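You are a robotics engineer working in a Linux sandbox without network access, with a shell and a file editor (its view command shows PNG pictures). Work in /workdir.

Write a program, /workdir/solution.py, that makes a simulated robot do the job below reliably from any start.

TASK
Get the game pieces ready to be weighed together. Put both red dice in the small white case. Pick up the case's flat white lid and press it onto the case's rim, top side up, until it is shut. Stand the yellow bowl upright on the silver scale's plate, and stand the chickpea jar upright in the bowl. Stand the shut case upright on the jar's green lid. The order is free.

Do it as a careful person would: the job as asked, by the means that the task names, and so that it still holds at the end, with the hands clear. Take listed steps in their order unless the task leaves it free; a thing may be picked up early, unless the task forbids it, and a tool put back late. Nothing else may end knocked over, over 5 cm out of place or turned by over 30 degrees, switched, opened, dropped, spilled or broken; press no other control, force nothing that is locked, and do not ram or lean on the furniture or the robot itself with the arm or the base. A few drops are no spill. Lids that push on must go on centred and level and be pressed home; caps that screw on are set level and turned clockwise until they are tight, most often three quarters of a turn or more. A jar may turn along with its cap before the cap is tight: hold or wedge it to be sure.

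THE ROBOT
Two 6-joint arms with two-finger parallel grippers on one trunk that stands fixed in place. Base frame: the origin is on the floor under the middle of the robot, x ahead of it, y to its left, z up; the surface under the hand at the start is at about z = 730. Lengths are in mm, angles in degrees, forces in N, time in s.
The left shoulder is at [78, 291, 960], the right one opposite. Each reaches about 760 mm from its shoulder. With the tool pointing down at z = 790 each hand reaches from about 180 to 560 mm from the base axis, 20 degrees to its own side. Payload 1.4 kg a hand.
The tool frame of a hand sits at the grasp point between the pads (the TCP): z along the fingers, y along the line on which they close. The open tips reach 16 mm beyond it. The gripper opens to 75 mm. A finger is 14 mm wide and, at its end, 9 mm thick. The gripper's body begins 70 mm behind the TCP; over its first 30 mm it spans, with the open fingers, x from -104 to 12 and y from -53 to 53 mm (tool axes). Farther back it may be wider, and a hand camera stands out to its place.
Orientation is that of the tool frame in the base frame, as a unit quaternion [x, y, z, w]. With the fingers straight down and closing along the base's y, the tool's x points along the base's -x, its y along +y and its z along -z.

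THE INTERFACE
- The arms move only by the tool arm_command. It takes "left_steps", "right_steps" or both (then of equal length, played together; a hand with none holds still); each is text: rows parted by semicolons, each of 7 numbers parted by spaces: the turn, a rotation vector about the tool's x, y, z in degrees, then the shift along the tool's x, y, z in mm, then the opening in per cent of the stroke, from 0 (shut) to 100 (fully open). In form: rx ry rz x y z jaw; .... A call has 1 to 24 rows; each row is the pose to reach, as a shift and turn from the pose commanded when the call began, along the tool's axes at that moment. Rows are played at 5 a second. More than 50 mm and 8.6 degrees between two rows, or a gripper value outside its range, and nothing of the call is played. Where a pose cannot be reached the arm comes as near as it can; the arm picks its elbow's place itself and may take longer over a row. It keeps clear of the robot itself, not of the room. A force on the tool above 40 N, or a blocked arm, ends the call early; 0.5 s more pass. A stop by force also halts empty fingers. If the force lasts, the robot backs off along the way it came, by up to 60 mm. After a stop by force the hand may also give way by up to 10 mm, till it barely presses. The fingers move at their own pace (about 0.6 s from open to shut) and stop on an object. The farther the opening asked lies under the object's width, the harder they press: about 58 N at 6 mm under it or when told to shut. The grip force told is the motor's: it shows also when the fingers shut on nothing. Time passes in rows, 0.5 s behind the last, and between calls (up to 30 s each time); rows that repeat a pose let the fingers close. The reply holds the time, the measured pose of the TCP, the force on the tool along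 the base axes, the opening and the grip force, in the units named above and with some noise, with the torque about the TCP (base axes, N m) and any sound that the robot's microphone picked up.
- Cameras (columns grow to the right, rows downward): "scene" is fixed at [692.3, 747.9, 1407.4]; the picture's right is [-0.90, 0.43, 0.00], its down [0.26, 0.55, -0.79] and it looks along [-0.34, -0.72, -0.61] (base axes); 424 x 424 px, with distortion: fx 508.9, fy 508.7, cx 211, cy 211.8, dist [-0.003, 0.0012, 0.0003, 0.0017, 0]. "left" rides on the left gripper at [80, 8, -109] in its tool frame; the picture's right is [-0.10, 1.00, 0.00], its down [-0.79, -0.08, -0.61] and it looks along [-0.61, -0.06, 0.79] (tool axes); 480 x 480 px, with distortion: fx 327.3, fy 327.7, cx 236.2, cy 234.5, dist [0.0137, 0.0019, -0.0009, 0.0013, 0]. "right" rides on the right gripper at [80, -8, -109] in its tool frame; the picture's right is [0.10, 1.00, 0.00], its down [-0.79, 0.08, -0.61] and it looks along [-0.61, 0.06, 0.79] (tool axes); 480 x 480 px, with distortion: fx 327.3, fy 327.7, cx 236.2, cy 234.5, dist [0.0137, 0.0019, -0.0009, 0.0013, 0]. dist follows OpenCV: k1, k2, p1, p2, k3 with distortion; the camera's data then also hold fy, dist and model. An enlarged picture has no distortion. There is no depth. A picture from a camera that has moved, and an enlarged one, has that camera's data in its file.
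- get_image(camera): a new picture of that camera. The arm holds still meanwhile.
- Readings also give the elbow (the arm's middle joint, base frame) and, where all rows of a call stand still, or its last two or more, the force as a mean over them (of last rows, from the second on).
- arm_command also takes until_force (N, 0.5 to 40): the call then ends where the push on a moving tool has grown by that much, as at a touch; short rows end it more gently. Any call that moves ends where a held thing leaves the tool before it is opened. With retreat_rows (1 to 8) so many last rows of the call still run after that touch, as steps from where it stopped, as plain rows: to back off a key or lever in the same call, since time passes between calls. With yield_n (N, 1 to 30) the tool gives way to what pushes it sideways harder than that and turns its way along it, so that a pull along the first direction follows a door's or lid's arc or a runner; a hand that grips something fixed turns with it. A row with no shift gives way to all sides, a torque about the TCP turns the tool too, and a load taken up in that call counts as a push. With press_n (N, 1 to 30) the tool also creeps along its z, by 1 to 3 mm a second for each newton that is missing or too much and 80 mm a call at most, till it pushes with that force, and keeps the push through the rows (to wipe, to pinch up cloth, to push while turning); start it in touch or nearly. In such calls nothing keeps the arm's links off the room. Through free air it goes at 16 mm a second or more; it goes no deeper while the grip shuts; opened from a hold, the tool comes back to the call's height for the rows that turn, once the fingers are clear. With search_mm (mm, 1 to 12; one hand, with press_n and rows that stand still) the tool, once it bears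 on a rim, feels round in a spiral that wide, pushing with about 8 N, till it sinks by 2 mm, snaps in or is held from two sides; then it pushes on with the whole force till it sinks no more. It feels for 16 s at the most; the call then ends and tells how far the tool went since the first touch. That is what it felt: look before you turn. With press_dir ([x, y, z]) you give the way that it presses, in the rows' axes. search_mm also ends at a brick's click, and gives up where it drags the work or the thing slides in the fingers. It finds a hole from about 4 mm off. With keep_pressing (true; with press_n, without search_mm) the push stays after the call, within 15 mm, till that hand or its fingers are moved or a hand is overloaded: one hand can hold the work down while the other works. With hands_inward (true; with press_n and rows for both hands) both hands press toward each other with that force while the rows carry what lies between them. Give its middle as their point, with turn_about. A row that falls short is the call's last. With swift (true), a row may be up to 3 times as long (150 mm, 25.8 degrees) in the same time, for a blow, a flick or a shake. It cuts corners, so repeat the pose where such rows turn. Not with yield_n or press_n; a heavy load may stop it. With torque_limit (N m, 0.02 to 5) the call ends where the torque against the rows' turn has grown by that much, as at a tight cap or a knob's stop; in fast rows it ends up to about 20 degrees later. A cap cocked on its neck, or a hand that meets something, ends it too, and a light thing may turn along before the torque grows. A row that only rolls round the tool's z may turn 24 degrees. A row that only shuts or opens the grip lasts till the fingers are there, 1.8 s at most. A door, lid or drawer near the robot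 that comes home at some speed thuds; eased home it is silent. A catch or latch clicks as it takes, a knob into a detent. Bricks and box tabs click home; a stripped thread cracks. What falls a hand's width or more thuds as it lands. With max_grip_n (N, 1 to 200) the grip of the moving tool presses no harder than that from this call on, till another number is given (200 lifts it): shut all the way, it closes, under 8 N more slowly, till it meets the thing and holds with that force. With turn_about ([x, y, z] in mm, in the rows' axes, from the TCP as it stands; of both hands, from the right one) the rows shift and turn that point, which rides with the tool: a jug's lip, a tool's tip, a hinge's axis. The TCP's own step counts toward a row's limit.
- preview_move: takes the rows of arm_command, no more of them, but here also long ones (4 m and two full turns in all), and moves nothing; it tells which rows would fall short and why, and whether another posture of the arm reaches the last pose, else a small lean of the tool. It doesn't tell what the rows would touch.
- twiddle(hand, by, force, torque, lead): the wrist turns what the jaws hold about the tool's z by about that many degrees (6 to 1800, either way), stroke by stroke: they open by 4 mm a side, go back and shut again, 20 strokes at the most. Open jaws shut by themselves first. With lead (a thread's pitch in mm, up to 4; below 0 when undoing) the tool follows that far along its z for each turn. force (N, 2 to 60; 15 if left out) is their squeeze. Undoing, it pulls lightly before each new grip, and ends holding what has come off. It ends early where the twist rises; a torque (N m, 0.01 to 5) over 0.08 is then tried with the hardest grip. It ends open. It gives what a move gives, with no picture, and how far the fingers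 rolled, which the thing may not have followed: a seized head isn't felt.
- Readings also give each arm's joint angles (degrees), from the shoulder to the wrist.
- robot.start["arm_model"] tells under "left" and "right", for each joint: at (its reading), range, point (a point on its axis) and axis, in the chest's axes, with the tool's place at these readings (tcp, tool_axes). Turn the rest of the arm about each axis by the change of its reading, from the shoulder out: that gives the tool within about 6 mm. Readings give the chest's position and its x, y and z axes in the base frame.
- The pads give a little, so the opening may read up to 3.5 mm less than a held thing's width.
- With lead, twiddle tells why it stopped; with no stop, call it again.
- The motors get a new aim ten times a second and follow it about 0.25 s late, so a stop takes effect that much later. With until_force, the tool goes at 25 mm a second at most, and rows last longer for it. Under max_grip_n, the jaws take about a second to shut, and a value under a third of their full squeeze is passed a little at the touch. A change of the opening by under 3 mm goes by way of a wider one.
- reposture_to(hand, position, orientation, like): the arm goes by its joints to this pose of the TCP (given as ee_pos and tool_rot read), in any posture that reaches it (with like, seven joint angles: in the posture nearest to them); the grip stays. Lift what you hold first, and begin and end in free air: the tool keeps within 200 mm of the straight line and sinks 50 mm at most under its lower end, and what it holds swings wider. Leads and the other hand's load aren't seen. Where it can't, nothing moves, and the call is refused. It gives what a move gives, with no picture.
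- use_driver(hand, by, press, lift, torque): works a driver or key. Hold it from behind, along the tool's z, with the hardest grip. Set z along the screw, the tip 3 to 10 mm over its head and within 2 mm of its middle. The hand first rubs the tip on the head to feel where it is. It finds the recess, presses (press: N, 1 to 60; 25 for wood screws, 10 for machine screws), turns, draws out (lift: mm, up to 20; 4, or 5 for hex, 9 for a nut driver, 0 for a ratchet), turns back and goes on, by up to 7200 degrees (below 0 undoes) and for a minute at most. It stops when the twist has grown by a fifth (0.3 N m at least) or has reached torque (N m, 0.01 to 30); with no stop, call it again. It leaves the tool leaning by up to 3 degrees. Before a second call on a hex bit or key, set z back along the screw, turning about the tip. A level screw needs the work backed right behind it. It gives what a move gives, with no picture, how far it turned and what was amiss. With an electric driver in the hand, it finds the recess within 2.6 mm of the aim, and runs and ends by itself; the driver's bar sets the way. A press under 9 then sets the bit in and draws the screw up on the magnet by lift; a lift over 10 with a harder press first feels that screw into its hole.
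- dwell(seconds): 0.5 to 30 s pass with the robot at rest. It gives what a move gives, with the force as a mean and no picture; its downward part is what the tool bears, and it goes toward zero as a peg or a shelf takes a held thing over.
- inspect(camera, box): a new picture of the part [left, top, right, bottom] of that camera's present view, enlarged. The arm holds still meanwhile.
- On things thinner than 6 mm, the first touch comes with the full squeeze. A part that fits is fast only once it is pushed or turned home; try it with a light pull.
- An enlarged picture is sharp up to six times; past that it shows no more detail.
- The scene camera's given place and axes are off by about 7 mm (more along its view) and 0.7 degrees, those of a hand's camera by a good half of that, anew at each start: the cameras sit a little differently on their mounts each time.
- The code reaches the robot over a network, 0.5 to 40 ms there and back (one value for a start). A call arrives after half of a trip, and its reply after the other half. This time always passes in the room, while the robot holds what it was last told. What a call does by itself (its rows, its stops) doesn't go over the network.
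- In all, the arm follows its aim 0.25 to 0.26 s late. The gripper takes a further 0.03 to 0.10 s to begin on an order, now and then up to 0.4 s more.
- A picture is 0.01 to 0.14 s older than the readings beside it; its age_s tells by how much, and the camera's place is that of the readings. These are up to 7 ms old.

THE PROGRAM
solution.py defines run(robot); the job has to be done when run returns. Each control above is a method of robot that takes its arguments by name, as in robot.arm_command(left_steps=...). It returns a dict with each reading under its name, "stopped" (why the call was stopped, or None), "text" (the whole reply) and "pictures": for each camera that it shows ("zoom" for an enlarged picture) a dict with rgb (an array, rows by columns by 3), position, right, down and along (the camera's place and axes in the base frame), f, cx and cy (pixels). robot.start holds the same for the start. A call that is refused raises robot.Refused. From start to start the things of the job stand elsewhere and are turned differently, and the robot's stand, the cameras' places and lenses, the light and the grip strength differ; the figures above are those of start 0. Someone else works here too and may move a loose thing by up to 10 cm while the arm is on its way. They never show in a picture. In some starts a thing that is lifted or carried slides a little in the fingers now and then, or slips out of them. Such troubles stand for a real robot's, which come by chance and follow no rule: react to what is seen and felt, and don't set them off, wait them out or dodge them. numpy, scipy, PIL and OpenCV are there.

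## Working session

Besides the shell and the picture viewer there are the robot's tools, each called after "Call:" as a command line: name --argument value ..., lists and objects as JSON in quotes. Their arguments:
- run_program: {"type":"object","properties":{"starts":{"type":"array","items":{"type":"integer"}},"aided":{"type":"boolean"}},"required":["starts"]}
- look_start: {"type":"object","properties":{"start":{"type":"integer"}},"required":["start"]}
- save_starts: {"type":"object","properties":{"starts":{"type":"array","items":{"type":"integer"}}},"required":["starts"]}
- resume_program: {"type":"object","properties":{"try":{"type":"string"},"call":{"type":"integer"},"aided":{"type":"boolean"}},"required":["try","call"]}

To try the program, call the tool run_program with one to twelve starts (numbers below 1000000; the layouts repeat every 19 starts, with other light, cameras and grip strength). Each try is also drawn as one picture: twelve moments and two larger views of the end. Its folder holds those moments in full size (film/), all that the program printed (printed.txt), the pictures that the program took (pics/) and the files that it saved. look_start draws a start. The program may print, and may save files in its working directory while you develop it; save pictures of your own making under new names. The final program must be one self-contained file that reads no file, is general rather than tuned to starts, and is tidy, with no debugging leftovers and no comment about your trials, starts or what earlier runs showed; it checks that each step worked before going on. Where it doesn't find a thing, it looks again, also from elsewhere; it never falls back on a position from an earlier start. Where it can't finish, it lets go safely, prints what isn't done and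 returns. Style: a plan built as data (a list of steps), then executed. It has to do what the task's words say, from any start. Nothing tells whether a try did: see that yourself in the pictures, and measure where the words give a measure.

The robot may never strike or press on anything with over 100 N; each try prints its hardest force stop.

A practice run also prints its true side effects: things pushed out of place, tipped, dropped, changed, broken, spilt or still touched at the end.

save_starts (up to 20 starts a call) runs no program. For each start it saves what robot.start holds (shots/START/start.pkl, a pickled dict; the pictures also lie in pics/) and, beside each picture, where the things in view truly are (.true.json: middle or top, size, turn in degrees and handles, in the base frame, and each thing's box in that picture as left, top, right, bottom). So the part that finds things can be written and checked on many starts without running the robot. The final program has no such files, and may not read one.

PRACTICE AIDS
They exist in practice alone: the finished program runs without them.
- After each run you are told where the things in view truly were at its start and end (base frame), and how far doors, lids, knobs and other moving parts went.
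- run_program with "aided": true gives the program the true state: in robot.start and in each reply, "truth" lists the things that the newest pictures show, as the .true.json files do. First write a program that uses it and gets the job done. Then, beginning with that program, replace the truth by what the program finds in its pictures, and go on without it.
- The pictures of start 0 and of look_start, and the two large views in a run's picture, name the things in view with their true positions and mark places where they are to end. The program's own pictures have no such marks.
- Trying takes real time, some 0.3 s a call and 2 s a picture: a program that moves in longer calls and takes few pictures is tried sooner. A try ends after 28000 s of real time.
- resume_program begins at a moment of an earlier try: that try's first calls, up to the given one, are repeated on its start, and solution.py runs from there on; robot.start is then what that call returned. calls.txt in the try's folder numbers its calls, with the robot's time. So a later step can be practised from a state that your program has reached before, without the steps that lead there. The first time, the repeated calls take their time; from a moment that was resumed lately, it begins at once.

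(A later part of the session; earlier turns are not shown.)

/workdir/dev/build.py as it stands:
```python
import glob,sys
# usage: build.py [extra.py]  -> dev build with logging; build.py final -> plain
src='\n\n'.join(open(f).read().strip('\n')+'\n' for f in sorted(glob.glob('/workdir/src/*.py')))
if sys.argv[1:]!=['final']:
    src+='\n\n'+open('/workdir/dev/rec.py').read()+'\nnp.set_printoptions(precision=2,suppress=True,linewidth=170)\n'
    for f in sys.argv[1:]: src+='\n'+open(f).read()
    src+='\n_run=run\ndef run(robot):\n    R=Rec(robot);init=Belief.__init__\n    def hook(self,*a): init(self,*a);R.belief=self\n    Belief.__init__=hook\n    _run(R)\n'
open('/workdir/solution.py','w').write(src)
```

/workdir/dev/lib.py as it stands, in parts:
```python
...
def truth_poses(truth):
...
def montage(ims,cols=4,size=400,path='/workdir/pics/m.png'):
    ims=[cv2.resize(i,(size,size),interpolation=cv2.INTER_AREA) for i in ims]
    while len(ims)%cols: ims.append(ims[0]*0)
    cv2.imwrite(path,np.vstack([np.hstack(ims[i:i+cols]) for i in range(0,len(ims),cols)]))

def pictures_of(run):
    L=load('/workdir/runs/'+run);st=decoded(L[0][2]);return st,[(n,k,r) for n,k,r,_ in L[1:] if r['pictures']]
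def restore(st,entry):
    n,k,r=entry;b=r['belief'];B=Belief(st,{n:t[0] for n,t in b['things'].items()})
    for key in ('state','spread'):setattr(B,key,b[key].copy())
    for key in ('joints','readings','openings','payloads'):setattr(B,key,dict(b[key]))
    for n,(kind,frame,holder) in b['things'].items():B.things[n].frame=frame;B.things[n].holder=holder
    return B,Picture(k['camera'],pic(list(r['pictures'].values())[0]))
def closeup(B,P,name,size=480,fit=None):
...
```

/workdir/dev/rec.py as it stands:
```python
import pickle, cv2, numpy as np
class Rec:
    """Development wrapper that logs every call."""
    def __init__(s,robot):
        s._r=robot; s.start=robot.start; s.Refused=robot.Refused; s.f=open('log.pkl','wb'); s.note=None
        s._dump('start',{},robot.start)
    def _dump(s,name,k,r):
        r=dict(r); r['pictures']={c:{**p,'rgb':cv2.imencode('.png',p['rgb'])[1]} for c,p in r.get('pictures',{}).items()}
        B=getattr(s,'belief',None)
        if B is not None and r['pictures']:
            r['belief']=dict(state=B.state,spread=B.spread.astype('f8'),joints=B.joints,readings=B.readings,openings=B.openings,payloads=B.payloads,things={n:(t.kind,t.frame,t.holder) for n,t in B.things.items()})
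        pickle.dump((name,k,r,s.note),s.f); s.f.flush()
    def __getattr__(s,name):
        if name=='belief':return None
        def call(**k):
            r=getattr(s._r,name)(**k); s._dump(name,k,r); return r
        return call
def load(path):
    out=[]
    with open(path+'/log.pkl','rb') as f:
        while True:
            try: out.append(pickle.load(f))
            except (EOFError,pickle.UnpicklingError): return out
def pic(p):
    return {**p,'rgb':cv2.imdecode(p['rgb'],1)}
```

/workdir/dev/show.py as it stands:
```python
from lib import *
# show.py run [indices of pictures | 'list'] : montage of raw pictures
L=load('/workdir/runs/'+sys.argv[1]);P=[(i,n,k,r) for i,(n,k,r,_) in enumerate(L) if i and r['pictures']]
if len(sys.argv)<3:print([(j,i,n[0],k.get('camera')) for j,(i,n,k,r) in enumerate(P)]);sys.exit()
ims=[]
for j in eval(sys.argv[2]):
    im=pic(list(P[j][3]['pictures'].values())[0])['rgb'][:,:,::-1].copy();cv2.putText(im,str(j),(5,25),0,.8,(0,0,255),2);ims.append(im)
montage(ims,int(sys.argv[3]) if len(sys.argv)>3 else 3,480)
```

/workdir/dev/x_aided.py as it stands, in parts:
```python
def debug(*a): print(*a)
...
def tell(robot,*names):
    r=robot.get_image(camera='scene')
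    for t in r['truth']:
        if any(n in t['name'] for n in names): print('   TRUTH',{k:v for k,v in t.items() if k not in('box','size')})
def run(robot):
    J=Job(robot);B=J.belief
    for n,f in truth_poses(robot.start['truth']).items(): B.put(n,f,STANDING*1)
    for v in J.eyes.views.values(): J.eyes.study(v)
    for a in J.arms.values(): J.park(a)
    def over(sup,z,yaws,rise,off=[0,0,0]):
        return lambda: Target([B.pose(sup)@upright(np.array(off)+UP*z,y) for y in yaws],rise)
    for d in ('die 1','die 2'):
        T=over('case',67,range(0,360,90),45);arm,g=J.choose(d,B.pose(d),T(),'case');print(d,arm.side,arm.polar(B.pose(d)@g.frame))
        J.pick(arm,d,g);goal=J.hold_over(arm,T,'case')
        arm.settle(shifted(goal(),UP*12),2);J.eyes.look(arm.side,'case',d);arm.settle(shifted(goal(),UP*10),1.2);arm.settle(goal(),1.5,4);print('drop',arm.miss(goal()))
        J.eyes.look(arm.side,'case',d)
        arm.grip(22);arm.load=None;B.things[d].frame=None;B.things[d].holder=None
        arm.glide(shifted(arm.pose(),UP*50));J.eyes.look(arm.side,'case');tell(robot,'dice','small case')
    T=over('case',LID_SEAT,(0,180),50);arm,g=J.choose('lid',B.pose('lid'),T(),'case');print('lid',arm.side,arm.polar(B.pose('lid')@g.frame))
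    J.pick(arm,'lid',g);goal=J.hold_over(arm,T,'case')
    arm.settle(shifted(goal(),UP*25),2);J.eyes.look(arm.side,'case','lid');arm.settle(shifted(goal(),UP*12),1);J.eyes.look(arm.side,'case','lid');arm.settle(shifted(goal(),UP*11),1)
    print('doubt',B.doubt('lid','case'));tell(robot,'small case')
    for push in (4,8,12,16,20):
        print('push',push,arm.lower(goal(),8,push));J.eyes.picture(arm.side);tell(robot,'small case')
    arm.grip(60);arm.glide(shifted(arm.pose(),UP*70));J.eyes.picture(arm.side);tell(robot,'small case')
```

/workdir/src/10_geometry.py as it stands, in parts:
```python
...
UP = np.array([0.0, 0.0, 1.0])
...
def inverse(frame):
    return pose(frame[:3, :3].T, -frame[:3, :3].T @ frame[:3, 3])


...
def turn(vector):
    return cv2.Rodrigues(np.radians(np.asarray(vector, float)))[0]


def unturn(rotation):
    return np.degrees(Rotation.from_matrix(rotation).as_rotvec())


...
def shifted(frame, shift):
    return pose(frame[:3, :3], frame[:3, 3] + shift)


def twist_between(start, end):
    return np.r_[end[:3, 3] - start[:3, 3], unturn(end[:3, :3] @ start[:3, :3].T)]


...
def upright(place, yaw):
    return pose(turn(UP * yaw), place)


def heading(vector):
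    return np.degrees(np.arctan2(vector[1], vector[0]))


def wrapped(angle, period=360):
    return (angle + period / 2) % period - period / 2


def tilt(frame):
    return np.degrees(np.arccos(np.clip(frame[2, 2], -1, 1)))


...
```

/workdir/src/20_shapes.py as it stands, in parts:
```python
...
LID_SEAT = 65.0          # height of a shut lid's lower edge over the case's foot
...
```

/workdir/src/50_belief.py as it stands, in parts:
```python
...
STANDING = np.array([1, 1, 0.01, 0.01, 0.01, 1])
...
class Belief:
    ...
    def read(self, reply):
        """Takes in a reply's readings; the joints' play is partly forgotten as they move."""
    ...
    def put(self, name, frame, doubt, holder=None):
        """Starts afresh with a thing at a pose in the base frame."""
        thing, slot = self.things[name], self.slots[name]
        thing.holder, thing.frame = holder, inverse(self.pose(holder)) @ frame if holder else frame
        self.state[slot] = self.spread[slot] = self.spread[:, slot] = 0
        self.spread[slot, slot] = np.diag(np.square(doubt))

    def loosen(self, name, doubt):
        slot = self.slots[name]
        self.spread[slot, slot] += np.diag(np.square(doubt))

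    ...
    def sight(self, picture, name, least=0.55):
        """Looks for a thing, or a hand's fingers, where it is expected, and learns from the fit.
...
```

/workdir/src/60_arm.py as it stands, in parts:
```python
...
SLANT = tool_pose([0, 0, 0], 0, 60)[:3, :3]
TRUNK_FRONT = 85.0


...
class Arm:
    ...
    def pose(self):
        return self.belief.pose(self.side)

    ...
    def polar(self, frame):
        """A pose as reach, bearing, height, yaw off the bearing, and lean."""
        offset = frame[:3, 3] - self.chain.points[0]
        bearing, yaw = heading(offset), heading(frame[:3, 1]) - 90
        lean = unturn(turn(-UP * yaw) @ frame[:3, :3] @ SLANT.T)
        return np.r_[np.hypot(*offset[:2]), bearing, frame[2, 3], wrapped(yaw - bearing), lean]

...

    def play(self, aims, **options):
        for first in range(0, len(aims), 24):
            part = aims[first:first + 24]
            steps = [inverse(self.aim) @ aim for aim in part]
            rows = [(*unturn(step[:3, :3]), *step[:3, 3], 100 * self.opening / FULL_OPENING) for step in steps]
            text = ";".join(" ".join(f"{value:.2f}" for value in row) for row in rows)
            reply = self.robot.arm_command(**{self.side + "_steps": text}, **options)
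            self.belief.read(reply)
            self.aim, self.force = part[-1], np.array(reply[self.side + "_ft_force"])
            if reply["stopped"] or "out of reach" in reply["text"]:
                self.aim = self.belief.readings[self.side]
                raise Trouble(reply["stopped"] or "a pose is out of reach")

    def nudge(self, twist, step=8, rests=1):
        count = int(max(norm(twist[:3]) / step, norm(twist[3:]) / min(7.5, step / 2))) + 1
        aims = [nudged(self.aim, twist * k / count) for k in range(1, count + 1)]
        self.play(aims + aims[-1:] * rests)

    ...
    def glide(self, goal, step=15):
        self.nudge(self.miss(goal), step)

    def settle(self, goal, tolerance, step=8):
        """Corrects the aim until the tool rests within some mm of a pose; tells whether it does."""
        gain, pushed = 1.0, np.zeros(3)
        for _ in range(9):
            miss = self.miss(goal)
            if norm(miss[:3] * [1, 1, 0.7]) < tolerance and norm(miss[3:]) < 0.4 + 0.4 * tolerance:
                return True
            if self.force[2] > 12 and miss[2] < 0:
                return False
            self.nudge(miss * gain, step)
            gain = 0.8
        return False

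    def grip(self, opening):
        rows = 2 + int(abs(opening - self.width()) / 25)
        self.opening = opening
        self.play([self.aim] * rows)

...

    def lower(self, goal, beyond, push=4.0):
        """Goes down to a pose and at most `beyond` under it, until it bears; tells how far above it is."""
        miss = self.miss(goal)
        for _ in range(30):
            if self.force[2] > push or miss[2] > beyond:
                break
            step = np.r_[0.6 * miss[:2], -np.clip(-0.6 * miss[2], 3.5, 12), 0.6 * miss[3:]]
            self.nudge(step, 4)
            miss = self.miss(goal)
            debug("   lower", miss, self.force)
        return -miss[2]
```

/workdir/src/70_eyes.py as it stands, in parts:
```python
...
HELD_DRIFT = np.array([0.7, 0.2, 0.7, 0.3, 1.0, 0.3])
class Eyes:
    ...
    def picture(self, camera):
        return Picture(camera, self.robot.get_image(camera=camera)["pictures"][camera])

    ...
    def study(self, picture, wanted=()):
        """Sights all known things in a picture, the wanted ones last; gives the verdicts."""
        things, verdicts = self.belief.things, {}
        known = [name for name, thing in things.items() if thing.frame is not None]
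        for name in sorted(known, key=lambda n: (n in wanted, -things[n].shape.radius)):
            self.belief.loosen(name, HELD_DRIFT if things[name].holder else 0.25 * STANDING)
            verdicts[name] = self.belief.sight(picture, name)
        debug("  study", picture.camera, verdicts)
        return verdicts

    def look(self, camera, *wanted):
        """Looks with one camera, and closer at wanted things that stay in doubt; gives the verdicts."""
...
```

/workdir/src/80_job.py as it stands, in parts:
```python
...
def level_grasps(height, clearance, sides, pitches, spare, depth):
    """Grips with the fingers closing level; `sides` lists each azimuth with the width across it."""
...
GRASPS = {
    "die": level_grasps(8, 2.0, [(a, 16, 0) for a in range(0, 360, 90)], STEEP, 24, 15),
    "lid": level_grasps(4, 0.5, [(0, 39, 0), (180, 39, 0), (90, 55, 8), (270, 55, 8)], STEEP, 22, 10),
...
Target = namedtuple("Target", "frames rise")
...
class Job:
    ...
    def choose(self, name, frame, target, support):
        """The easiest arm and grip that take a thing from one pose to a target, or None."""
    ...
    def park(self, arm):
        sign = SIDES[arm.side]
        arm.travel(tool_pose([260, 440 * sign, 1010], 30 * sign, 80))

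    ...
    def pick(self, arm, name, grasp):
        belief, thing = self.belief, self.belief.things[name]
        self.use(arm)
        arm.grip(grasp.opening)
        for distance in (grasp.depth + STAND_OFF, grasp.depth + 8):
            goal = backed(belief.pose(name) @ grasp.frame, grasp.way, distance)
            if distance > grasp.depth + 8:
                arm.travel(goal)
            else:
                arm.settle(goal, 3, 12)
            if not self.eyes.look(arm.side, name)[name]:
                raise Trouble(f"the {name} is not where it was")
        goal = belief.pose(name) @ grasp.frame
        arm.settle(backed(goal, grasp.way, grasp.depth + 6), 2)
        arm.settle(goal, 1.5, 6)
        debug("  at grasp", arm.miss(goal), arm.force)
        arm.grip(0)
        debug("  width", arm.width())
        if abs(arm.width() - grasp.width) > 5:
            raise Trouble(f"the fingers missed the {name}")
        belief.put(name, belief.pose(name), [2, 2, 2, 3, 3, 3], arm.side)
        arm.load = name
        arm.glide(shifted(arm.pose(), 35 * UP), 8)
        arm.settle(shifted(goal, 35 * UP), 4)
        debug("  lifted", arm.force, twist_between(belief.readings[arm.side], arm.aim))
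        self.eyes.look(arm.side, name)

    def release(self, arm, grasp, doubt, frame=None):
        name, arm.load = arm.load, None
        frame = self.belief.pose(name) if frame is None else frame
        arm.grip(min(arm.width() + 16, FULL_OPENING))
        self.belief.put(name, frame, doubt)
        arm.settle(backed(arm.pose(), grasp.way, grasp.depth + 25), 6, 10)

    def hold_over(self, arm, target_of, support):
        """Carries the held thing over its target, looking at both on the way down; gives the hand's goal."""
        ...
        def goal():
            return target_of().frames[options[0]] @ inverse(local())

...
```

```bash
cd /workdir; python3 - <<'E'
p='src/60_arm.py';s=open(p).read()
s=s.replace("gain, pushed = 1.0, np.zeros(3)","gain = 1.0").replace("if self.force[2] > 12 and miss[2] < 0:","if self.force[2] > BEARING and miss[2] < 0:")
s=s.replace("TRUNK_FRONT = 85.0","TRUNK_FRONT = 85.0\nBEARING = 4.0            # N upward on the tool that friction alone does not give").replace("push=4.0","push=BEARING")
s+='''
    def unload(self):
        """Lifts the fingertips just off what they bear on."""
        level = self.belief.readings[self.side]
        for _ in range(12):
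            miss = twist_between(self.belief.readings[self.side], level)
            if miss[2] < -1.0 and self.force[2] < 2:
                return
            self.nudge(np.r_[0.6 * miss[:2], 5 if self.force[2] > 2 else 1.5, 0.6 * miss[3:]])
'''
open(p,'w').write(s)
p='src/80_job.py';s=open(p).read()
s=s.replace('''        arm.settle(goal, 1.5, 6)
        debug("  at grasp", arm.miss(goal), arm.force)
''','''        arm.settle(goal, 1.5, 6)
        debug("  at grasp", arm.miss(goal), arm.force)
        if name == "lid":
            arm.lower(goal, 8)
        if arm.force[2] > 3:
            arm.unload()
            debug("  unloaded", arm.miss(goal), arm.force)
''').replace("level_grasps(8, 2.0,","level_grasps(8, 4.0,")
open(p,'w').write(s)
p='dev/x_aided.py';s=open(p).read()
s=s.replace("        J.eyes.look(arm.side,'case',d)\n        arm.grip(22);","        J.eyes.look(arm.side,'case',d);tell(robot,'small case')\n        arm.grip(22);tell(robot,'small case');")
s=s.replace("""    r=robot.get_image(camera='scene')
    for t in r['truth']:
        if any(n in t['name'] for n in names): print('   TRUTH',{k:v for k,v in t.items() if k not in('box','size')})""","""    r=robot.get_image(camera='scene')
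    print('   TRUTH',' | '.join(f"{t['name']} {t.get('centre')} {t.get('yaw')} {t.get('tilt')} {t.get('foot_top_z')}" for t in r['truth'] if any(n in t['name'] for n in names)))""")
s+='''    B.things['lid'].frame=None;B.things['lid'].holder=None;arm.load=None
    for name,sup,z,rise,off in (('bowl','scale',18,40,[0,17.5,0]),('jar','bowl',4,75,[0,0,0])):
        T=over(sup,z,range(0,360,10),rise,off);arm,g=J.choose(name,B.pose(name),T(),sup);print(name,arm.side,arm.polar(B.pose(name)@g.frame))
        J.pick(arm,name,g);tell(robot,name);goal=J.hold_over(arm,T,sup)
        arm.settle(shifted(goal(),UP*15),2);J.eyes.look(arm.side,sup,name);tell(robot,name);arm.settle(shifted(goal(),UP*10),1.5)
        print('down',arm.lower(goal(),10));tell(robot,name)
        J.release(arm,g,STANDING*3,T().frames[0]);J.eyes.look(arm.side,name);tell(robot,name)
'''
s=s.replace("def run(robot):\n    J=Job(robot);B=J.belief","def run(robot):\n    J=Job(robot);B=J.belief\n    lk=J.eyes.look;J.eyes.look=lambda *a:{k:True for k in lk(*a)}")
open(p,'w').write(s)
p='src/70_eyes.py';s=open(p).read()
s=s.replace('debug("  study", picture.camera, verdicts)','debug("  study", picture.camera, " ".join(n + "+-"[not v] for n, v in verdicts.items() if v is not None))')
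open(p,'w').write(s)
E
python3 dev/build.py dev/x_aided.py
```

```text
(no output)
```

Call:
run_program --starts '[0]' --aided true

```text
start 0: the program ran to its end; ended at 272 s after 257 calls; force stops 0; side effects: none; picture: runs/009_start0/film.png
truly, at the start (base frame, mm): dice middle [227.0, 29.0, 738.0], turned -3.0 degrees; small case middle [392.0, -15.0, 765.0], turned 104.0 degrees; dice middle [419.0, 227.0, 738.0], turned 85.0 degrees; bowl middle [511.0, -261.0, 758.0], turned -19.0 degrees; kitchen scale pan top [648.0, -68.0, 748.0], turned -135.0 degrees; chickpea jar middle [631.0, 216.0, 784.0], turned -16.0 degrees; chickpea jar lid middle [631.0, 216.0, 834.0], turned -16.0 degrees; small case lid middle [503.0, 107.0, 735.0], turned -135.0 degrees; kitchen scale tare button middle [536.0, -34.0, 749.0], slid to -0.0 (shut 0.0, open 2.0); kitchen scale middle [636.0, -56.0, 739.0], turned -135.0 degrees
truly, at the end (base frame, mm): small case middle [391.0, -13.0, 765.0], turned 103.0 degrees; bowl middle [646.0, -72.0, 776.0], turned -29.0 degrees; chickpea jar middle [649.0, -71.0, 809.0], turned -43.0 degrees; chickpea jar lid middle [649.0, -71.0, 859.0], turned -43.0 degrees; kitchen scale tare button middle [536.0, -34.0, 749.0], slid to -0.0 (shut 0.0, open 2.0); kitchen scale middle [636.0, -56.0, 739.0], turned -135.0 degrees; small case lid middle [397.0, -16.0, 805.0], turned 102.0 degrees
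truly, parts that move: kitchen scale tare button slides from 0 (shut) to 2 (open) mm: -0 at the start, -0 to -0 on the way, -0 at the end
.6]
   lower [-1.56 -1.98 -0.83 -0.58  0.65 -0.09] [2.3 1.5 1.3]
   lower [-1.46 -0.88 -0.63 -0.44  0.46  0.15] [-2.2  0.3  1.4]
   lower [-1.46 -0.88 -0.63 -0.44  0.46  0.15] [-0.5 -0.1  2.4]
   lower [-1.66 -0.78 -0.23 -0.4   0.49 -0.07] [1.1 0.4 2.1]
   lower [-1.76 -0.98 -0.03 -0.31  0.24 -0.21] [-4.2 -1.5  2.3]
   lower [-2.76 -0.68  0.37 -0.46  0.64 -0.18] [5.6 0.7 5.5]
down -0.3711841701024241
   TRUTH bowl [650.0, -66.0, 776.0] -26.0 0 [748.0, 804.0]
  study right bowl+
   TRUTH bowl [646.0, -77.0, 776.0] -32.0 0 [748.0, 804.0]
jar left [567.83  -8.42 837.1    7.46  -0.   -31.     0.  ]
  study left jar+
  study left jar+
  at grasp [-1.02 -0.32 -0.97 -0.22  0.07 -0.07] [-0.3 -0.6  0.8]
  width 56.2
  lifted [-0.3 -0.4 -3.9] [10.15  0.47 25.65 -0.62 -3.79  0.15]
  study left jar+
   TRUTH chickpea jar [627.0, 216.0, 811.0] -16.0 1 [756.0, 866.0] | chickpea jar lid [629.0, 216.0, 861.0] -16.0 1 [853.0, 869.0]
  study left jar+
  study left jar+
   TRUTH chickpea jar [647.0, -73.0, 818.0] -46.0 1 [764.0, 873.0] | chickpea jar lid [648.0, -73.0, 868.0] -46.0 1 [860.0, 876.0]
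   lower [ 0.43 -0.08 -9.38 -0.17 -0.24  0.04] [ 1.3 -1.6 -0.9]
   lower [ -1.87   0.42 -10.98   0.32   0.69  -0.1 ] [ 2.5 -1.2  0.6]
   lower [-1.07  0.31 -6.38  0.34  0.95 -0.01] [-7.5  5.6  0.1]
   lower [-1.07  0.31 -6.38  0.34  0.95 -0.01] [-6.3  3.9 -0.5]
   lower [-0.77  0.61 -6.18  0.48  0.64 -0.14] [-5.8  4.3  0.9]
   lower [-1.58  0.61 -5.99  0.25  0.44 -0.1 ] [-6.7  4.9  0.9]
   lower [-0.88  1.61 -5.89  0.32  0.52  0.04] [-3.1  1.5  1.5]
   lower [-1.38  1.21 -5.79  0.39  0.57 -0.03] [-1.2  1.4  1.2]
   lower [-1.78  1.51 -5.49  0.46  0.81 -0.03] [-4.   2.4  2.7]
   lower [-1.98  1.11 -5.29  0.56  0.78  0.03] [-3.5  3.1  2.4]
   lower [-1.98  1.11 -5.29  0.56  0.78  0.03] [-1.9  1.7  2.2]
   lower [-2.18  1.01 -4.99  0.64  0.86 -0.08] [-4.7  2.2  3.1]
   lower [-1.98  1.41 -4.99  0.42  0.66 -0.04] [-7.4  4.   3.3]
   lower [-2.48  0.91 -4.69  0.42  0.66 -0.04] [-6.3  3.6  3.6]
   lower [-2.18  1.61 -4.59  0.46  0.81 -0.03] [-5.8  3.1  3.8]
   lower [-2.48  1.5  -4.49  0.5   0.8   0.12] [-6.1  4.2  3.1]
   lower [-2.88  0.8  -4.19  0.36  0.67  0.05] [-3.1  1.5  5.7]
down 4.188832704642891
   TRUTH chickpea jar [651.0, -75.0, 809.0] -47.0 1 [755.0, 864.0] | chickpea jar lid [650.0, -74.0, 859.0] -47.0 1 [851.0, 868.0]
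  study left bowl+ jar+
   TRUTH chickpea jar [649.0, -71.0, 809.0] -43.0 0 [755.0, 863.0] | chickpea jar lid [649.0, -71.0, 859.0] -43.0 0 [851.0, 866.0]
```

```bash
cd /workdir; cat runs/009_start0/printed.txt | cut -c1-220
```

```text
  study scene scale+ bowl+ jar+ lid+ case+ die 1- die 2-
  study right scale+ bowl+ lid+ case+ die 1-
  study left scale+ lid+ case+ die 2-
die 1 right [367.22  62.97 751.    24.03  -0.    30.     0.  ]
  study right die 1+
  study right die 1+
  at grasp [-0.36 -1.97 -2.05 -0.37  0.11 -0.09] [ 0.5 -0.3  4.1]
  unloaded [ 0.06 -1.98 -4.97 -0.31  0.02  0.14] [ 0.9  0.3 -1.6]
  width 14.5
  lifted [ 0.1  1.  -2.4] [ 1.22  4.23  6.34  0.71 -0.14  0.14]
  study right die 1+
  study right scale+ lid+ die 2+ case+ die 1+
  study right lid+ case+ die 1+
drop [ 0.48  0.02  0.54 -0.14  0.24  0.  ]
  study right lid+ case+
   TRUTH small case [392.0, -15.0, 765.0] 104.0 0 [730.0, 801.0] | small case lid [503.0, 107.0, 735.0] -135.0 0 [730.0, 739.0]
   TRUTH small case [392.0, -15.0, 765.0] 104.0 0 [730.0, 801.0] | small case lid [503.0, 107.0, 735.0] -135.0 0 [730.0, 739.0]
  study right lid+ case+
   TRUTH dice [392.0, -17.0, 742.0] -76.0 0 [734.0, 750.0] | small case [392.0, -15.0, 765.0] 104.0 0 [730.0, 801.0] | dice [419.0, 227.0, 738.0] 85.0 0 [730.0, 746.0] | small case lid [503.0, 107.0, 735.0] -135.0 0 [730
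die 2 left [363.62 -11.37 751.     6.37  -0.    30.    -0.  ]
  study left lid+ die 2+
  study left lid+ die 2+
  at grasp [-2.17  0.52 -0.75  0.03  0.34 -0.  ] [-2.5  0.1  4.7]
  unloaded [ 1.97 -0.14 -2.12 -0.27 -0.66  0.12] [ 1.4 -1.  -1.3]
  width 14.6
  lifted [-0.2  0.1 -1.5] [ 4.32 -0.91  6.73 -0.32 -0.94  0.08]
  study left lid+
  study left scale+ case+ die 2+
  study left scale+ case+ die 2+
drop [-0.6   0.52 -1.04  0.01  0.27 -0.05]
  study left scale+ case+
   TRUTH small case [392.0, -15.0, 765.0] 104.0 0 [730.0, 801.0] | small case lid [503.0, 107.0, 735.0] -135.0 0 [730.0, 739.0]
   TRUTH small case [392.0, -15.0, 765.0] 104.0 0 [730.0, 801.0] | small case lid [503.0, 107.0, 735.0] -135.0 0 [730.0, 739.0]
  study left scale+ case+
   TRUTH dice [393.0, -16.0, 742.0] -76.0 0 [734.0, 750.0] | small case [392.0, -15.0, 765.0] 104.0 0 [730.0, 801.0] | dice [388.0, -12.0, 761.0] 12.0 60 [750.0, 772.0] | small case lid [503.0, 107.0, 735.0] -135.0 0 [73
lid left [481.67 -23.88 747.5   68.47  -0.    30.    -0.  ]
  study left lid+
  study left lid+
  at grasp [ 0.11 -0.7  -0.79  0.04  0.12 -0.17] [-2.1  0.2  2.3]
   lower [ 0.41 -1.01  0.71 -0.06  0.08 -0.17] [-2.9  1.1  1.9]
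   lower [ 0.1  -0.82  0.88  0.09  0.02  0.29] [-6.5  2.8  2.6]
   lower [ 0.39 -0.13  0.88 -0.06  0.08  0.29] [-2.5  0.8  3.7]
   lower [ 0.18 -0.36  1.05  0.06 -0.24  0.29] [-7.3  2.5  5.1]
  unloaded [ 1.28 -0.51 -2.88 -0.33 -0.51  0.18] [-3.6  0.6 -0.1]
  width 40.4
  lifted [-2.8  0.9  0.1] [ 2.49 -0.17  7.74 -0.16 -0.94 -0.16]
  study left lid+
  study left scale+ lid+ case+
  study left scale+ lid+ case+
  study left scale+ lid+
doubt [1.29 1.04 1.58 0.69 0.77 0.87]
   TRUTH small case [390.0, -13.0, 765.0] 103.0 0 [730.0, 801.0] | small case lid [393.0, -16.0, 810.0] 104.0 0 [805.0, 815.0]
   lower [ 0.57 -0.32 -6.95  0.27  0.11  0.11] [ 3.8 -3.3  1.6]
   lower [ 0.17 -0.62 -6.85  0.27  0.11 -0.05] [ 1.4 -3.5  1.7]
   lower [ 0.08  0.09 -6.67  0.11  0.1  -0.05] [-4.9  4.3  1. ]
   lower [-0.32  0.19 -6.28  0.11  0.1  -0.05] [-0.5 -0.6  2.8]
   lower [-0.12  0.1  -5.98  0.11  0.1  -0.05] [ 2.3 -2.8  5.8]
push 4 5.976895633021627
   TRUTH small case [390.0, -13.0, 765.0] 103.0 0 [730.0, 801.0] | small case lid [393.0, -15.0, 806.0] 104.0 0 [801.0, 811.0]
   lower [ 0.58 -0.09 -5.71  0.42  0.29 -0.04] [ 4.2 -3.7  6.8]
   lower [ 0.58 -0.09 -5.71  0.42  0.29 -0.04] [-0.5  0.4  6.1]
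   lower [ 0.18 -0.29 -5.32  0.42  0.29 -0.04] [-3.3  4.5  7.2]
   lower [-0.21  0.63 -5.67 -0.03 -0.07  0.12] [-4.4  5.   7.4]
   lower [-0.51  0.23 -5.48 -0.03 -0.07 -0.04] [ 0.7 -0.3  9.5]
push 8 5.475988250103342
   TRUTH small case [390.0, -13.0, 765.0] 103.0 0 [730.0, 801.0] | small case lid [393.0, -16.0, 806.0] 104.0 0 [801.0, 811.0]
   lower [-1.01 -0.17 -4.88 -0.03 -0.07 -0.13] [-5.4  4.7 11.2]
   lower [-0.1   0.83 -4.69  0.04  0.02 -0.04] [ 2.1 -2.1 12.8]
push 12 4.68770686194523
   TRUTH small case [390.0, -13.0, 765.0] 103.0 0 [730.0, 801.0] | small case lid [393.0, -16.0, 805.0] 104.0 0 [801.0, 810.0]
   lower [-0.4   0.34 -4.5   0.02  0.18 -0.04] [ 2.5 -3.5 14.1]
   lower [-0.5  -0.06 -4.71  0.1   0.27 -0.13] [ 2.6 -3.8 15. ]
   lower [-0.5  -0.06 -4.71  0.1   0.27 -0.13] [-0.4 -1.  15.2]
   lower [-0.4   0.24 -4.31  0.1   0.27  0.12] [ 0.5 -0.9 15.9]
   lower [-0.7   0.75 -4.23  0.02  0.18  0.12] [ 0.6 -1.3 16.6]
push 16 4.225961839159481
   TRUTH small case [391.0, -13.0, 765.0] 103.0 1 [730.0, 801.0] | small case lid [394.0, -16.0, 805.0] 104.0 0 [800.0, 810.0]
   lower [-1.09  0.25 -4.03  0.1   0.27  0.12] [-3.1  2.5 16.8]
   lower [-0.49  0.86 -4.14  0.1   0.27  0.2 ] [ 1.  -1.5 20.1]
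push 20 4.138109711153334
   TRUTH small case [391.0, -13.0, 765.0] 103.0 1 [729.0, 801.0] | small case lid [394.0, -16.0, 805.0] 104.0 1 [800.0, 810.0]
   TRUTH small case [391.0, -13.0, 765.0] 103.0 0 [730.0, 801.0] | small case lid [397.0, -16.0, 805.0] 102.0 15 [791.0, 818.0]
bowl right [425.62  -3.06 779.74 -15.92  16.9   14.89   2.23]
  study right bowl+
  study right bowl+
  at grasp [-0.48 -0.63 -0.22 -0.01 -0.18  0.1 ] [-0.8  0.5  0.9]
  width 2.4
  lifted [-0.6 -0.3 -2.6] [ 4.96  0.84 10.98  0.31 -1.65  0.13]
  study right bowl+
   TRUTH bowl [511.0, -262.0, 790.0] -20.0 1 [760.0, 820.0]
  study right bowl+
  study right bowl+
   TRUTH bowl [647.0, -67.0, 789.0] -26.0 1 [760.0, 819.0]
   lower [-0.07 -1.28 -2.83 -0.18 -0.05 -0.09] [1.8 0.3 0.2]
   lower [-1.16 -1.38 -2.13 -0.41  0.36 -0.11] [7.6 1.8 0.4]
   lower [-0.66 -1.08 -1.73 -0.41  0.36 -0.11] [-4.2 -0.5 -0.8]
   lower [-1.36 -2.18 -1.23 -0.61  0.55 -0.1 ] [ 0.9 -0.7  0.6]
   lower [-1.56 -1.98 -0.83 -0.58  0.65 -0.09] [2.3 1.5 1.3]
   lower [-1.46 -0.88 -0.63 -0.44  0.46  0.15] [-2.2  0.3  1.4]
   lower [-1.46 -0.88 -0.63 -0.44  0.46  0.15] [-0.5 -0.1  2.4]
   lower [-1.66 -0.78 -0.23 -0.4   0.49 -0.07] [1.1 0.4 2.1]
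   lower [-1.76 -0.98 -0.03 -0.31  0.24 -0.21] [-4.2 -1.5  2.3]
   lower [-2.76 -0.68  0.37 -0.46  0.64 -0.18] [5.6 0.7 5.5]
down -0.3711841701024241
   TRUTH bowl [650.0, -66.0, 776.0] -26.0 0 [748.0, 804.0]
  study right bowl+
   TRUTH bowl [646.0, -77.0, 776.0] -32.0 0 [748.0, 804.0]
jar left [567.83  -8.42 837.1    7.46  -0.   -31.     0.  ]
  study left jar+
  study left jar+
  at grasp [-1.02 -0.32 -0.97 -0.22  0.07 -0.07] [-0.3 -0.6  0.8]
  width 56.2
  lifted [-0.3 -0.4 -3.9] [10.15  0.47 25.65 -0.62 -3.79  0.15]
  study left jar+
   TRUTH chickpea jar [627.0, 216.0, 811.0] -16.0 1 [756.0, 866.0] | chickpea jar lid [629.0, 216.0, 861.0] -16.0 1 [853.0, 869.0]
  study left jar+
  study left jar+
   TRUTH chickpea jar [647.0, -73.0, 818.0] -46.0 1 [764.0, 873.0] | chickpea jar lid [648.0, -73.0, 868.0] -46.0 1 [860.0, 876.0]
   lower [ 0.43 -0.08 -9.38 -0.17 -0.24  0.04] [ 1.3 -1.6 -0.9]
   lower [ -1.87   0.42 -10.98   0.32   0.69  -0.1 ] [ 2.5 -1.2  0.6]
   lower [-1.07  0.31 -6.38  0.34  0.95 -0.01] [-7.5  5.6  0.1]
   lower [-1.07  0.31 -6.38  0.34  0.95 -0.01] [-6.3  3.9 -0.5]
   lower [-0.77  0.61 -6.18  0.48  0.64 -0.14] [-5.8  4.3  0.9]
   lower [-1.58  0.61 -5.99  0.25  0.44 -0.1 ] [-6.7  4.9  0.9]
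   lower [-0.88  1.61 -5.89  0.32  0.52  0.04] [-3.1  1.5  1.5]
   lower [-1.38  1.21 -5.79  0.39  0.57 -0.03] [-1.2  1.4  1.2]
   lower [-1.78  1.51 -5.49  0.46  0.81 -0.03] [-4.   2.4  2.7]
   lower [-1.98  1.11 -5.29  0.56  0.78  0.03] [-3.5  3.1  2.4]
   lower [-1.98  1.11 -5.29  0.56  0.78  0.03] [-1.9  1.7  2.2]
   lower [-2.18  1.01 -4.99  0.64  0.86 -0.08] [-4.7  2.2  3.1]
   lower [-1.98  1.41 -4.99  0.42  0.66 -0.04] [-7.4  4.   3.3]
   lower [-2.48  0.91 -4.69  0.42  0.66 -0.04] [-6.3  3.6  3.6]
   lower [-2.18  1.61 -4.59  0.46  0.81 -0.03] [-5.8  3.1  3.8]
   lower [-2.48  1.5  -4.49  0.5   0.8   0.12] [-6.1  4.2  3.1]
   lower [-2.88  0.8  -4.19  0.36  0.67  0.05] [-3.1  1.5  5.7]
down 4.188832704642891
   TRUTH chickpea jar [651.0, -75.0, 809.0] -47.0 1 [755.0, 864.0] | chickpea jar lid [650.0, -74.0, 859.0] -47.0 1 [851.0, 868.0]
  study left bowl+ jar+
   TRUTH chickpea jar [649.0, -71.0, 809.0] -43.0 0 [755.0, 863.0] | chickpea jar lid [649.0, -71.0, 859.0] -43.0 0 [851.0, 866.0]
```

```bash
cd /workdir/dev; cat > over.py <<'E'
from lib import *
# over.py run 'list of (index,name)' : closeups after sighting
st,P=pictures_of(sys.argv[1])
if len(sys.argv)<3:print(' '.join(f"{j}{n[0]}{k['camera'][0]}" for j,(n,k,r) in enumerate(P)));sys.exit()
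ims=[]
for j,name in eval(sys.argv[2]):
    B,p=restore(st,P[j]);B.last=None;B.strain=-1;B.loosen(name,HELD_DRIFT*2 if B.things[name].holder else STANDING);ok=B.sight(p,name)
    print(j,name,ok,B.last and (round(B.last.quality,2),B.last.count),round(B.strain));im=closeup(B,p,name);cv2.putText(im,f'{j} {name}',(5,25),0,.8,(0,0,255),2);ims.append(im)
montage(ims,3,480)
E
python3 over.py 009_start0
```

```text
0gr 1gr 2gr 3gr 4gr 5gr 6gs 7gs 8gr 9gs 10gl 11gl 12gl 13gl 14gl 15gl 16gs 17gs 18gl 19gs 20gl 21gl 22gl 23gl 24gl 25gl 26gs 27gl 28gs 29gl 30gs 31gl 32gs 33gl 34gs 35gl 36gs 37gl 38gs 39gr 40gr 41gr 42gs 43gr 44gr 45gs 46gs 47gr 48gs 49gl 50gl 51gl 52gs 53gl 54gl 55gs 56gs 57gl 58gs
```

```bash
cd /workdir/dev; python3 over.py 009_start0 "[(21,'lid'),(22,'lid'),(23,'case'),(25,'lid'),(14,'case'),(11,'die 2')]"; cp ../pics/m.png ../pics/m1.png; python3 show.py 009_start0 '[23,25,35,37,44,54]'
```

```text
21 lid True (np.float64(0.88), 176) 1
22 lid True (np.float64(0.83), 147) 1
23 case True (np.float64(0.79), 66) 1
25 lid True (np.float64(0.85), 152) 0
14 case True (np.float64(0.88), 98) 5
11 die 2 True (np.float64(0.57), 29) 2
```

View /workdir/pics/m1.png

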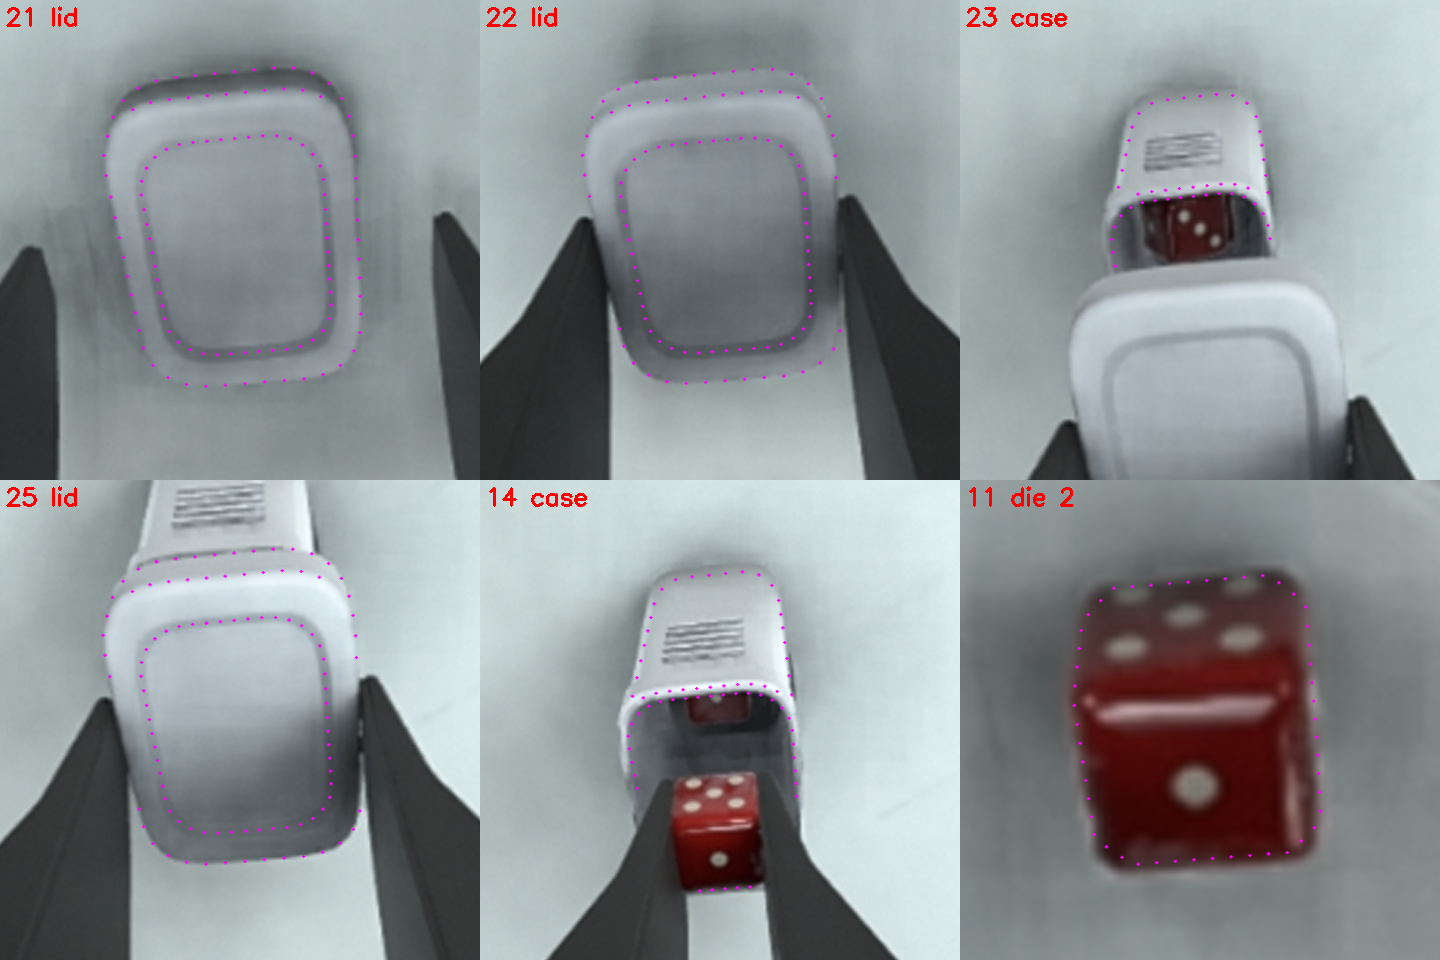

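View /workdir/pics/m.png

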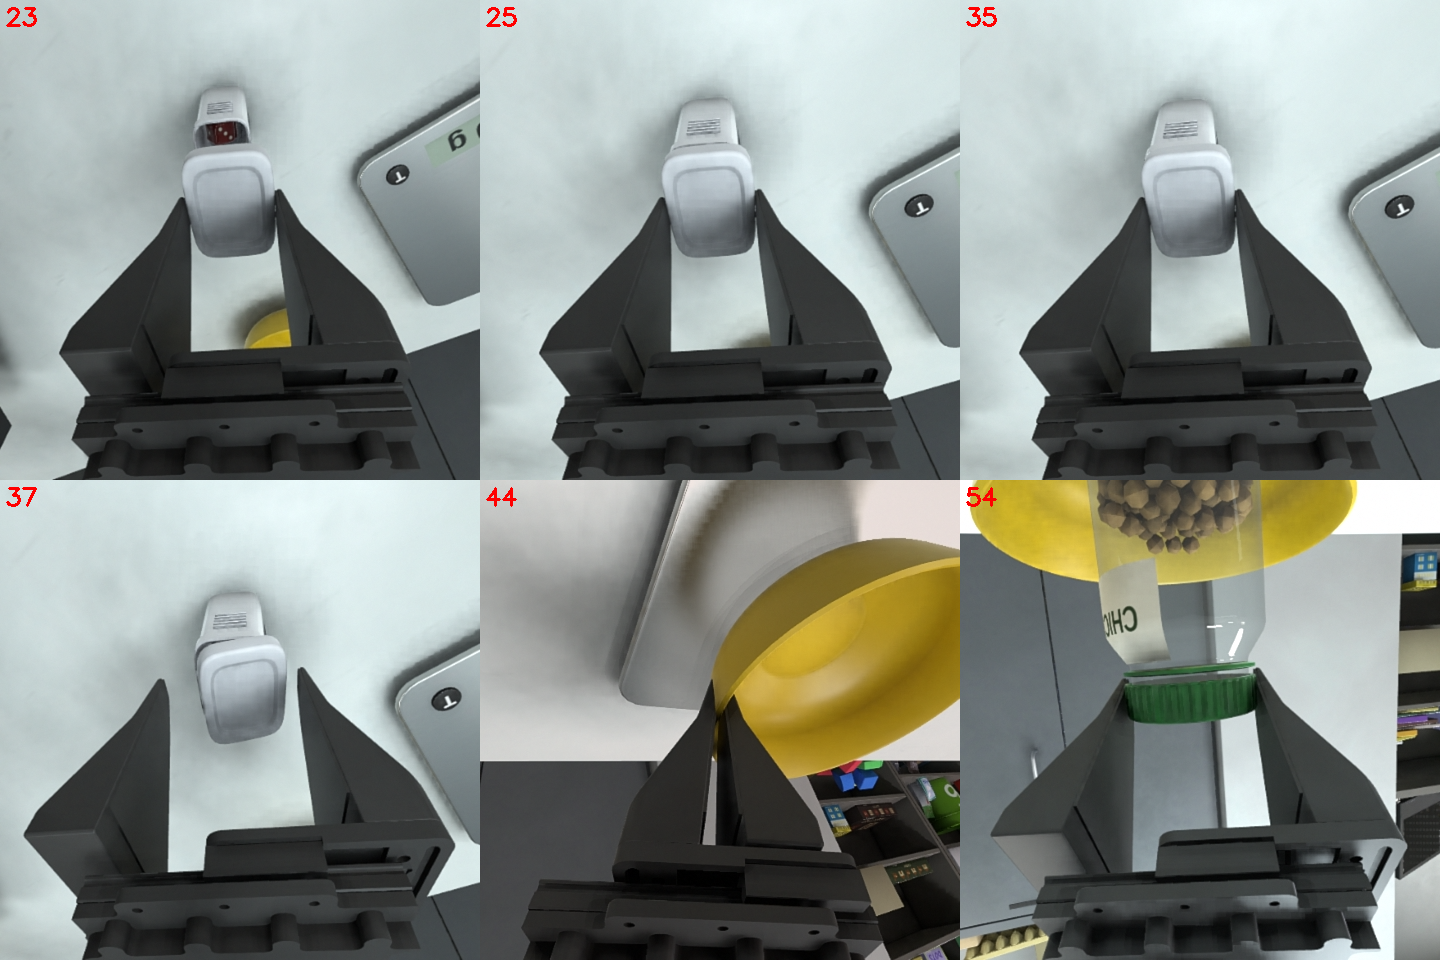

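```bash
cd /workdir/dev; python3 - <<'E'
from lib import *
L=load('/workdir/runs/009_start0');n=0
for i,(nm,k,r,_) in enumerate(L[1:]):
    if r['pictures']:n+=1
    if 23<=n<=27:
        print(i,n,nm,r.get('left_ee_pos'),r.get('left_ft_force'),list(k.values())[0].split(';')[-1])
        if r['pictures']:print([(t['centre'],t['yaw']) for t in r['truth'] if 'case' in t['name']])
st,P=pictures_of('009_start0')
for j in (23,24,25,27):
    B,p=restore(st,P[j]);B.sight(p,'case');B.sight(p,'lid');rel=inverse(B.pose('case'))@B.pose('lid');print(j,rel[:3,3],unturn(rel[:3,:3]),B.pose('case')[:3,3],(inverse(B.pose('left'))@B.pose('lid'))[:3,3])
E
cat > x_lid.py <<'E'
exec(open('/workdir/dev/x_aided.py').read().split('def run(')[0])
def run(robot):
    J=Job(robot);B=J.belief
    lk=J.eyes.look;J.eyes.look=lambda *a:{k:True for k in lk(*a)}
    global debug;debug=lambda *a:0
    for n,f in truth_poses(robot.start['truth']).items(): B.put(n,f,STANDING*1)
    for v in J.eyes.views.values(): J.eyes.study(v)
    for a in J.arms.values(): J.park(a)
    T=lambda: Target([B.pose('case')@upright(UP*LID_SEAT,y) for y in (0,180)],50)
    arm,g=J.choose('lid',B.pose('lid'),T(),'case');print('lid',arm.side,arm.polar(B.pose('lid')@g.frame))
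    J.pick(arm,'lid',g);goal=J.hold_over(arm,T,'case')
    def rel(t):
        r=inverse(B.pose('case'))@B.pose('lid');tr={x['name']:x for x in robot.get_image(camera='scene')['truth']};s=''
        if 'small case' in tr and 'small case lid' in tr:
            c,l=tr['small case'],tr['small case lid'];s=(turn(-UP*c['yaw'])@(np.array(l['centre'])-c['centre']),l['yaw']-c['yaw'],l['tilt'],l['foot_top_z'],c['centre'],c['tilt'])
        print(t,'bel',r[:3,3],wrapped(heading(r[:3,0]),180).round(1),tilt(r).round(1),'F',arm.force[2],'true',s)
    for off in ((3,0),(0,2.5),(-2,0),(0,-1.5),(1,1),(0,0)):
        G=lambda:shifted(goal(),B.pose('case')[:3,:3]@[*off,0])
        arm.settle(shifted(G(),UP*30),2);J.eyes.look(arm.side,'case','lid');arm.settle(shifted(G(),UP*16),.8);J.eyes.look(arm.side,'case','lid');arm.settle(shifted(G(),UP*15),.8)
        print('offset',off);rel('hover')
        arm.lower(G(),8,5);rel('touch')
        if -arm.miss(G())[2]<4:
            for push in (8,12,16,20,25):
                arm.lower(G(),8,push);rel(push)
            break
        arm.unload()
    arm.grip(62);arm.glide(shifted(arm.pose(),UP*70));J.eyes.picture(arm.side);rel('end')
E
cd ..; sed -i 's/^    def play(self, aims, \*\*options):/    def play(self, aims, **options):/' src/60_arm.py; python3 dev/build.py dev/x_lid.py
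```

```text
111 23 get_image None None left
[([392.0, -15.0, 765.0], 104.0), ([504.0, 107.0, 769.0], -135.0)]
112 23 arm_command [397.8, -11.4, 877.4] [-9.1, 9.1, -1.5] -0.33 -0.77 121.53 157.05 -16.36 -83.85 0.00
113 23 arm_command [397.9, -11.5, 877.5] [-5.2, 5.3, -1.5] 0.00 0.00 0.00 0.00 0.00 0.00 0.00
114 24 get_image None None left
[([392.0, -15.0, 765.0], 104.0), ([396.0, -10.0, 861.0], 104.0)]
115 24 arm_command [397.8, -20.0, 842.7] [-2.4, 2.1, 0.9] 0.53 0.21 0.24 -5.57 -4.49 37.62 0.00
116 24 arm_command [396.1, -17.3, 838.5] [-4.7, 5.8, -1.2] 0.67 0.62 -0.27 2.60 -1.75 2.38 0.00
117 25 get_image None None left
[([392.0, -15.0, 765.0], 104.0), ([394.0, -16.0, 821.0], 104.0)]
118 25 arm_command [395.7, -17.0, 830.1] [-4.9, 6.5, 1.0] 0.14 0.00 -0.36 0.93 -1.04 10.01 0.00
119 25 arm_command [395.0, -16.9, 826.9] [1.8, -1.3, 1.1] -0.14 -0.15 0.10 0.57 -0.55 1.32 0.00
120 25 arm_command [393.0, -14.5, 820.5] [2.4, -2.5, 0.1] -0.07 -0.21 0.10 0.42 -0.01 -1.23 0.00
121 25 arm_command [393.2, -15.6, 825.4] [-0.2, 0.4, -0.9] -0.31 -0.37 0.09 -1.72 1.22 -6.34 0.00
122 25 arm_command [394.1, -16.5, 828.5] [-1.9, 0.9, -1.0] -0.25 -0.30 0.09 -0.89 1.26 -2.38 0.00
123 26 get_image None None left
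[([390.0, -13.0, 765.0], 103.0), ([392.0, -15.0, 811.0], 104.0)]
124 26 arm_command [395.3, -17.7, 827.4] [3.0, -3.4, 0.2] -0.32 0.01 0.05 -0.08 1.13 0.89 0.00
125 26 arm_command [395.5, -17.2, 827.7] [2.7, -3.1, -1.6] -0.01 0.16 -0.14 1.06 0.15 -0.16 0.00
126 27 get_image None None scene
[([390.0, -13.0, 765.0], 103.0), ([393.0, -16.0, 810.0], 104.0)]
127 27 arm_command [394.7, -16.2, 823.5] [3.8, -3.3, 1.6] -0.01 0.12 -0.06 0.40 -0.17 6.67 0.00
128 27 arm_command [395.1, -15.9, 823.4] [1.4, -3.5, 1.7] 0.03 0.17 -0.07 -0.27 0.24 4.17 0.00
129 27 arm_command [395.2, -16.6, 823.2] [-4.9, 4.3, 1.0] 0.03 0.17 0.03 -0.42 -0.03 4.11 0.00
130 27 arm_command [395.6, -16.7, 822.8] [-0.5, -0.6, 2.8] 0.04 0.08 0.03 -0.00 -0.00 4.00 0.00
131 27 arm_command [395.4, -16.6, 822.5] [2.3, -2.8, 5.8] 0.04 0.08 0.03 0.10 -0.22 3.76 0.00
23 [  3.74  -4.05 126.03] [-0.59  0.07  0.13] [393.39 -15.02 730.  ] [-0.64  0.05 20.4 ]
24 [-0.28 -1.02 88.74] [-0.14 -0.17 -0.39] [393.29 -15.17 730.  ] [-0.54  0.03 20.39]
25 [ 0.07  0.93 77.  ] [ 0.25 -0.07  0.11] [393.25 -15.05 730.  ] [-0.65  0.   20.51]
27 [-0.32 -0.09 70.89] [-0.    0.2   0.03] [393.25 -15.04 730.  ] [-0.79 -0.02 20.66]
```

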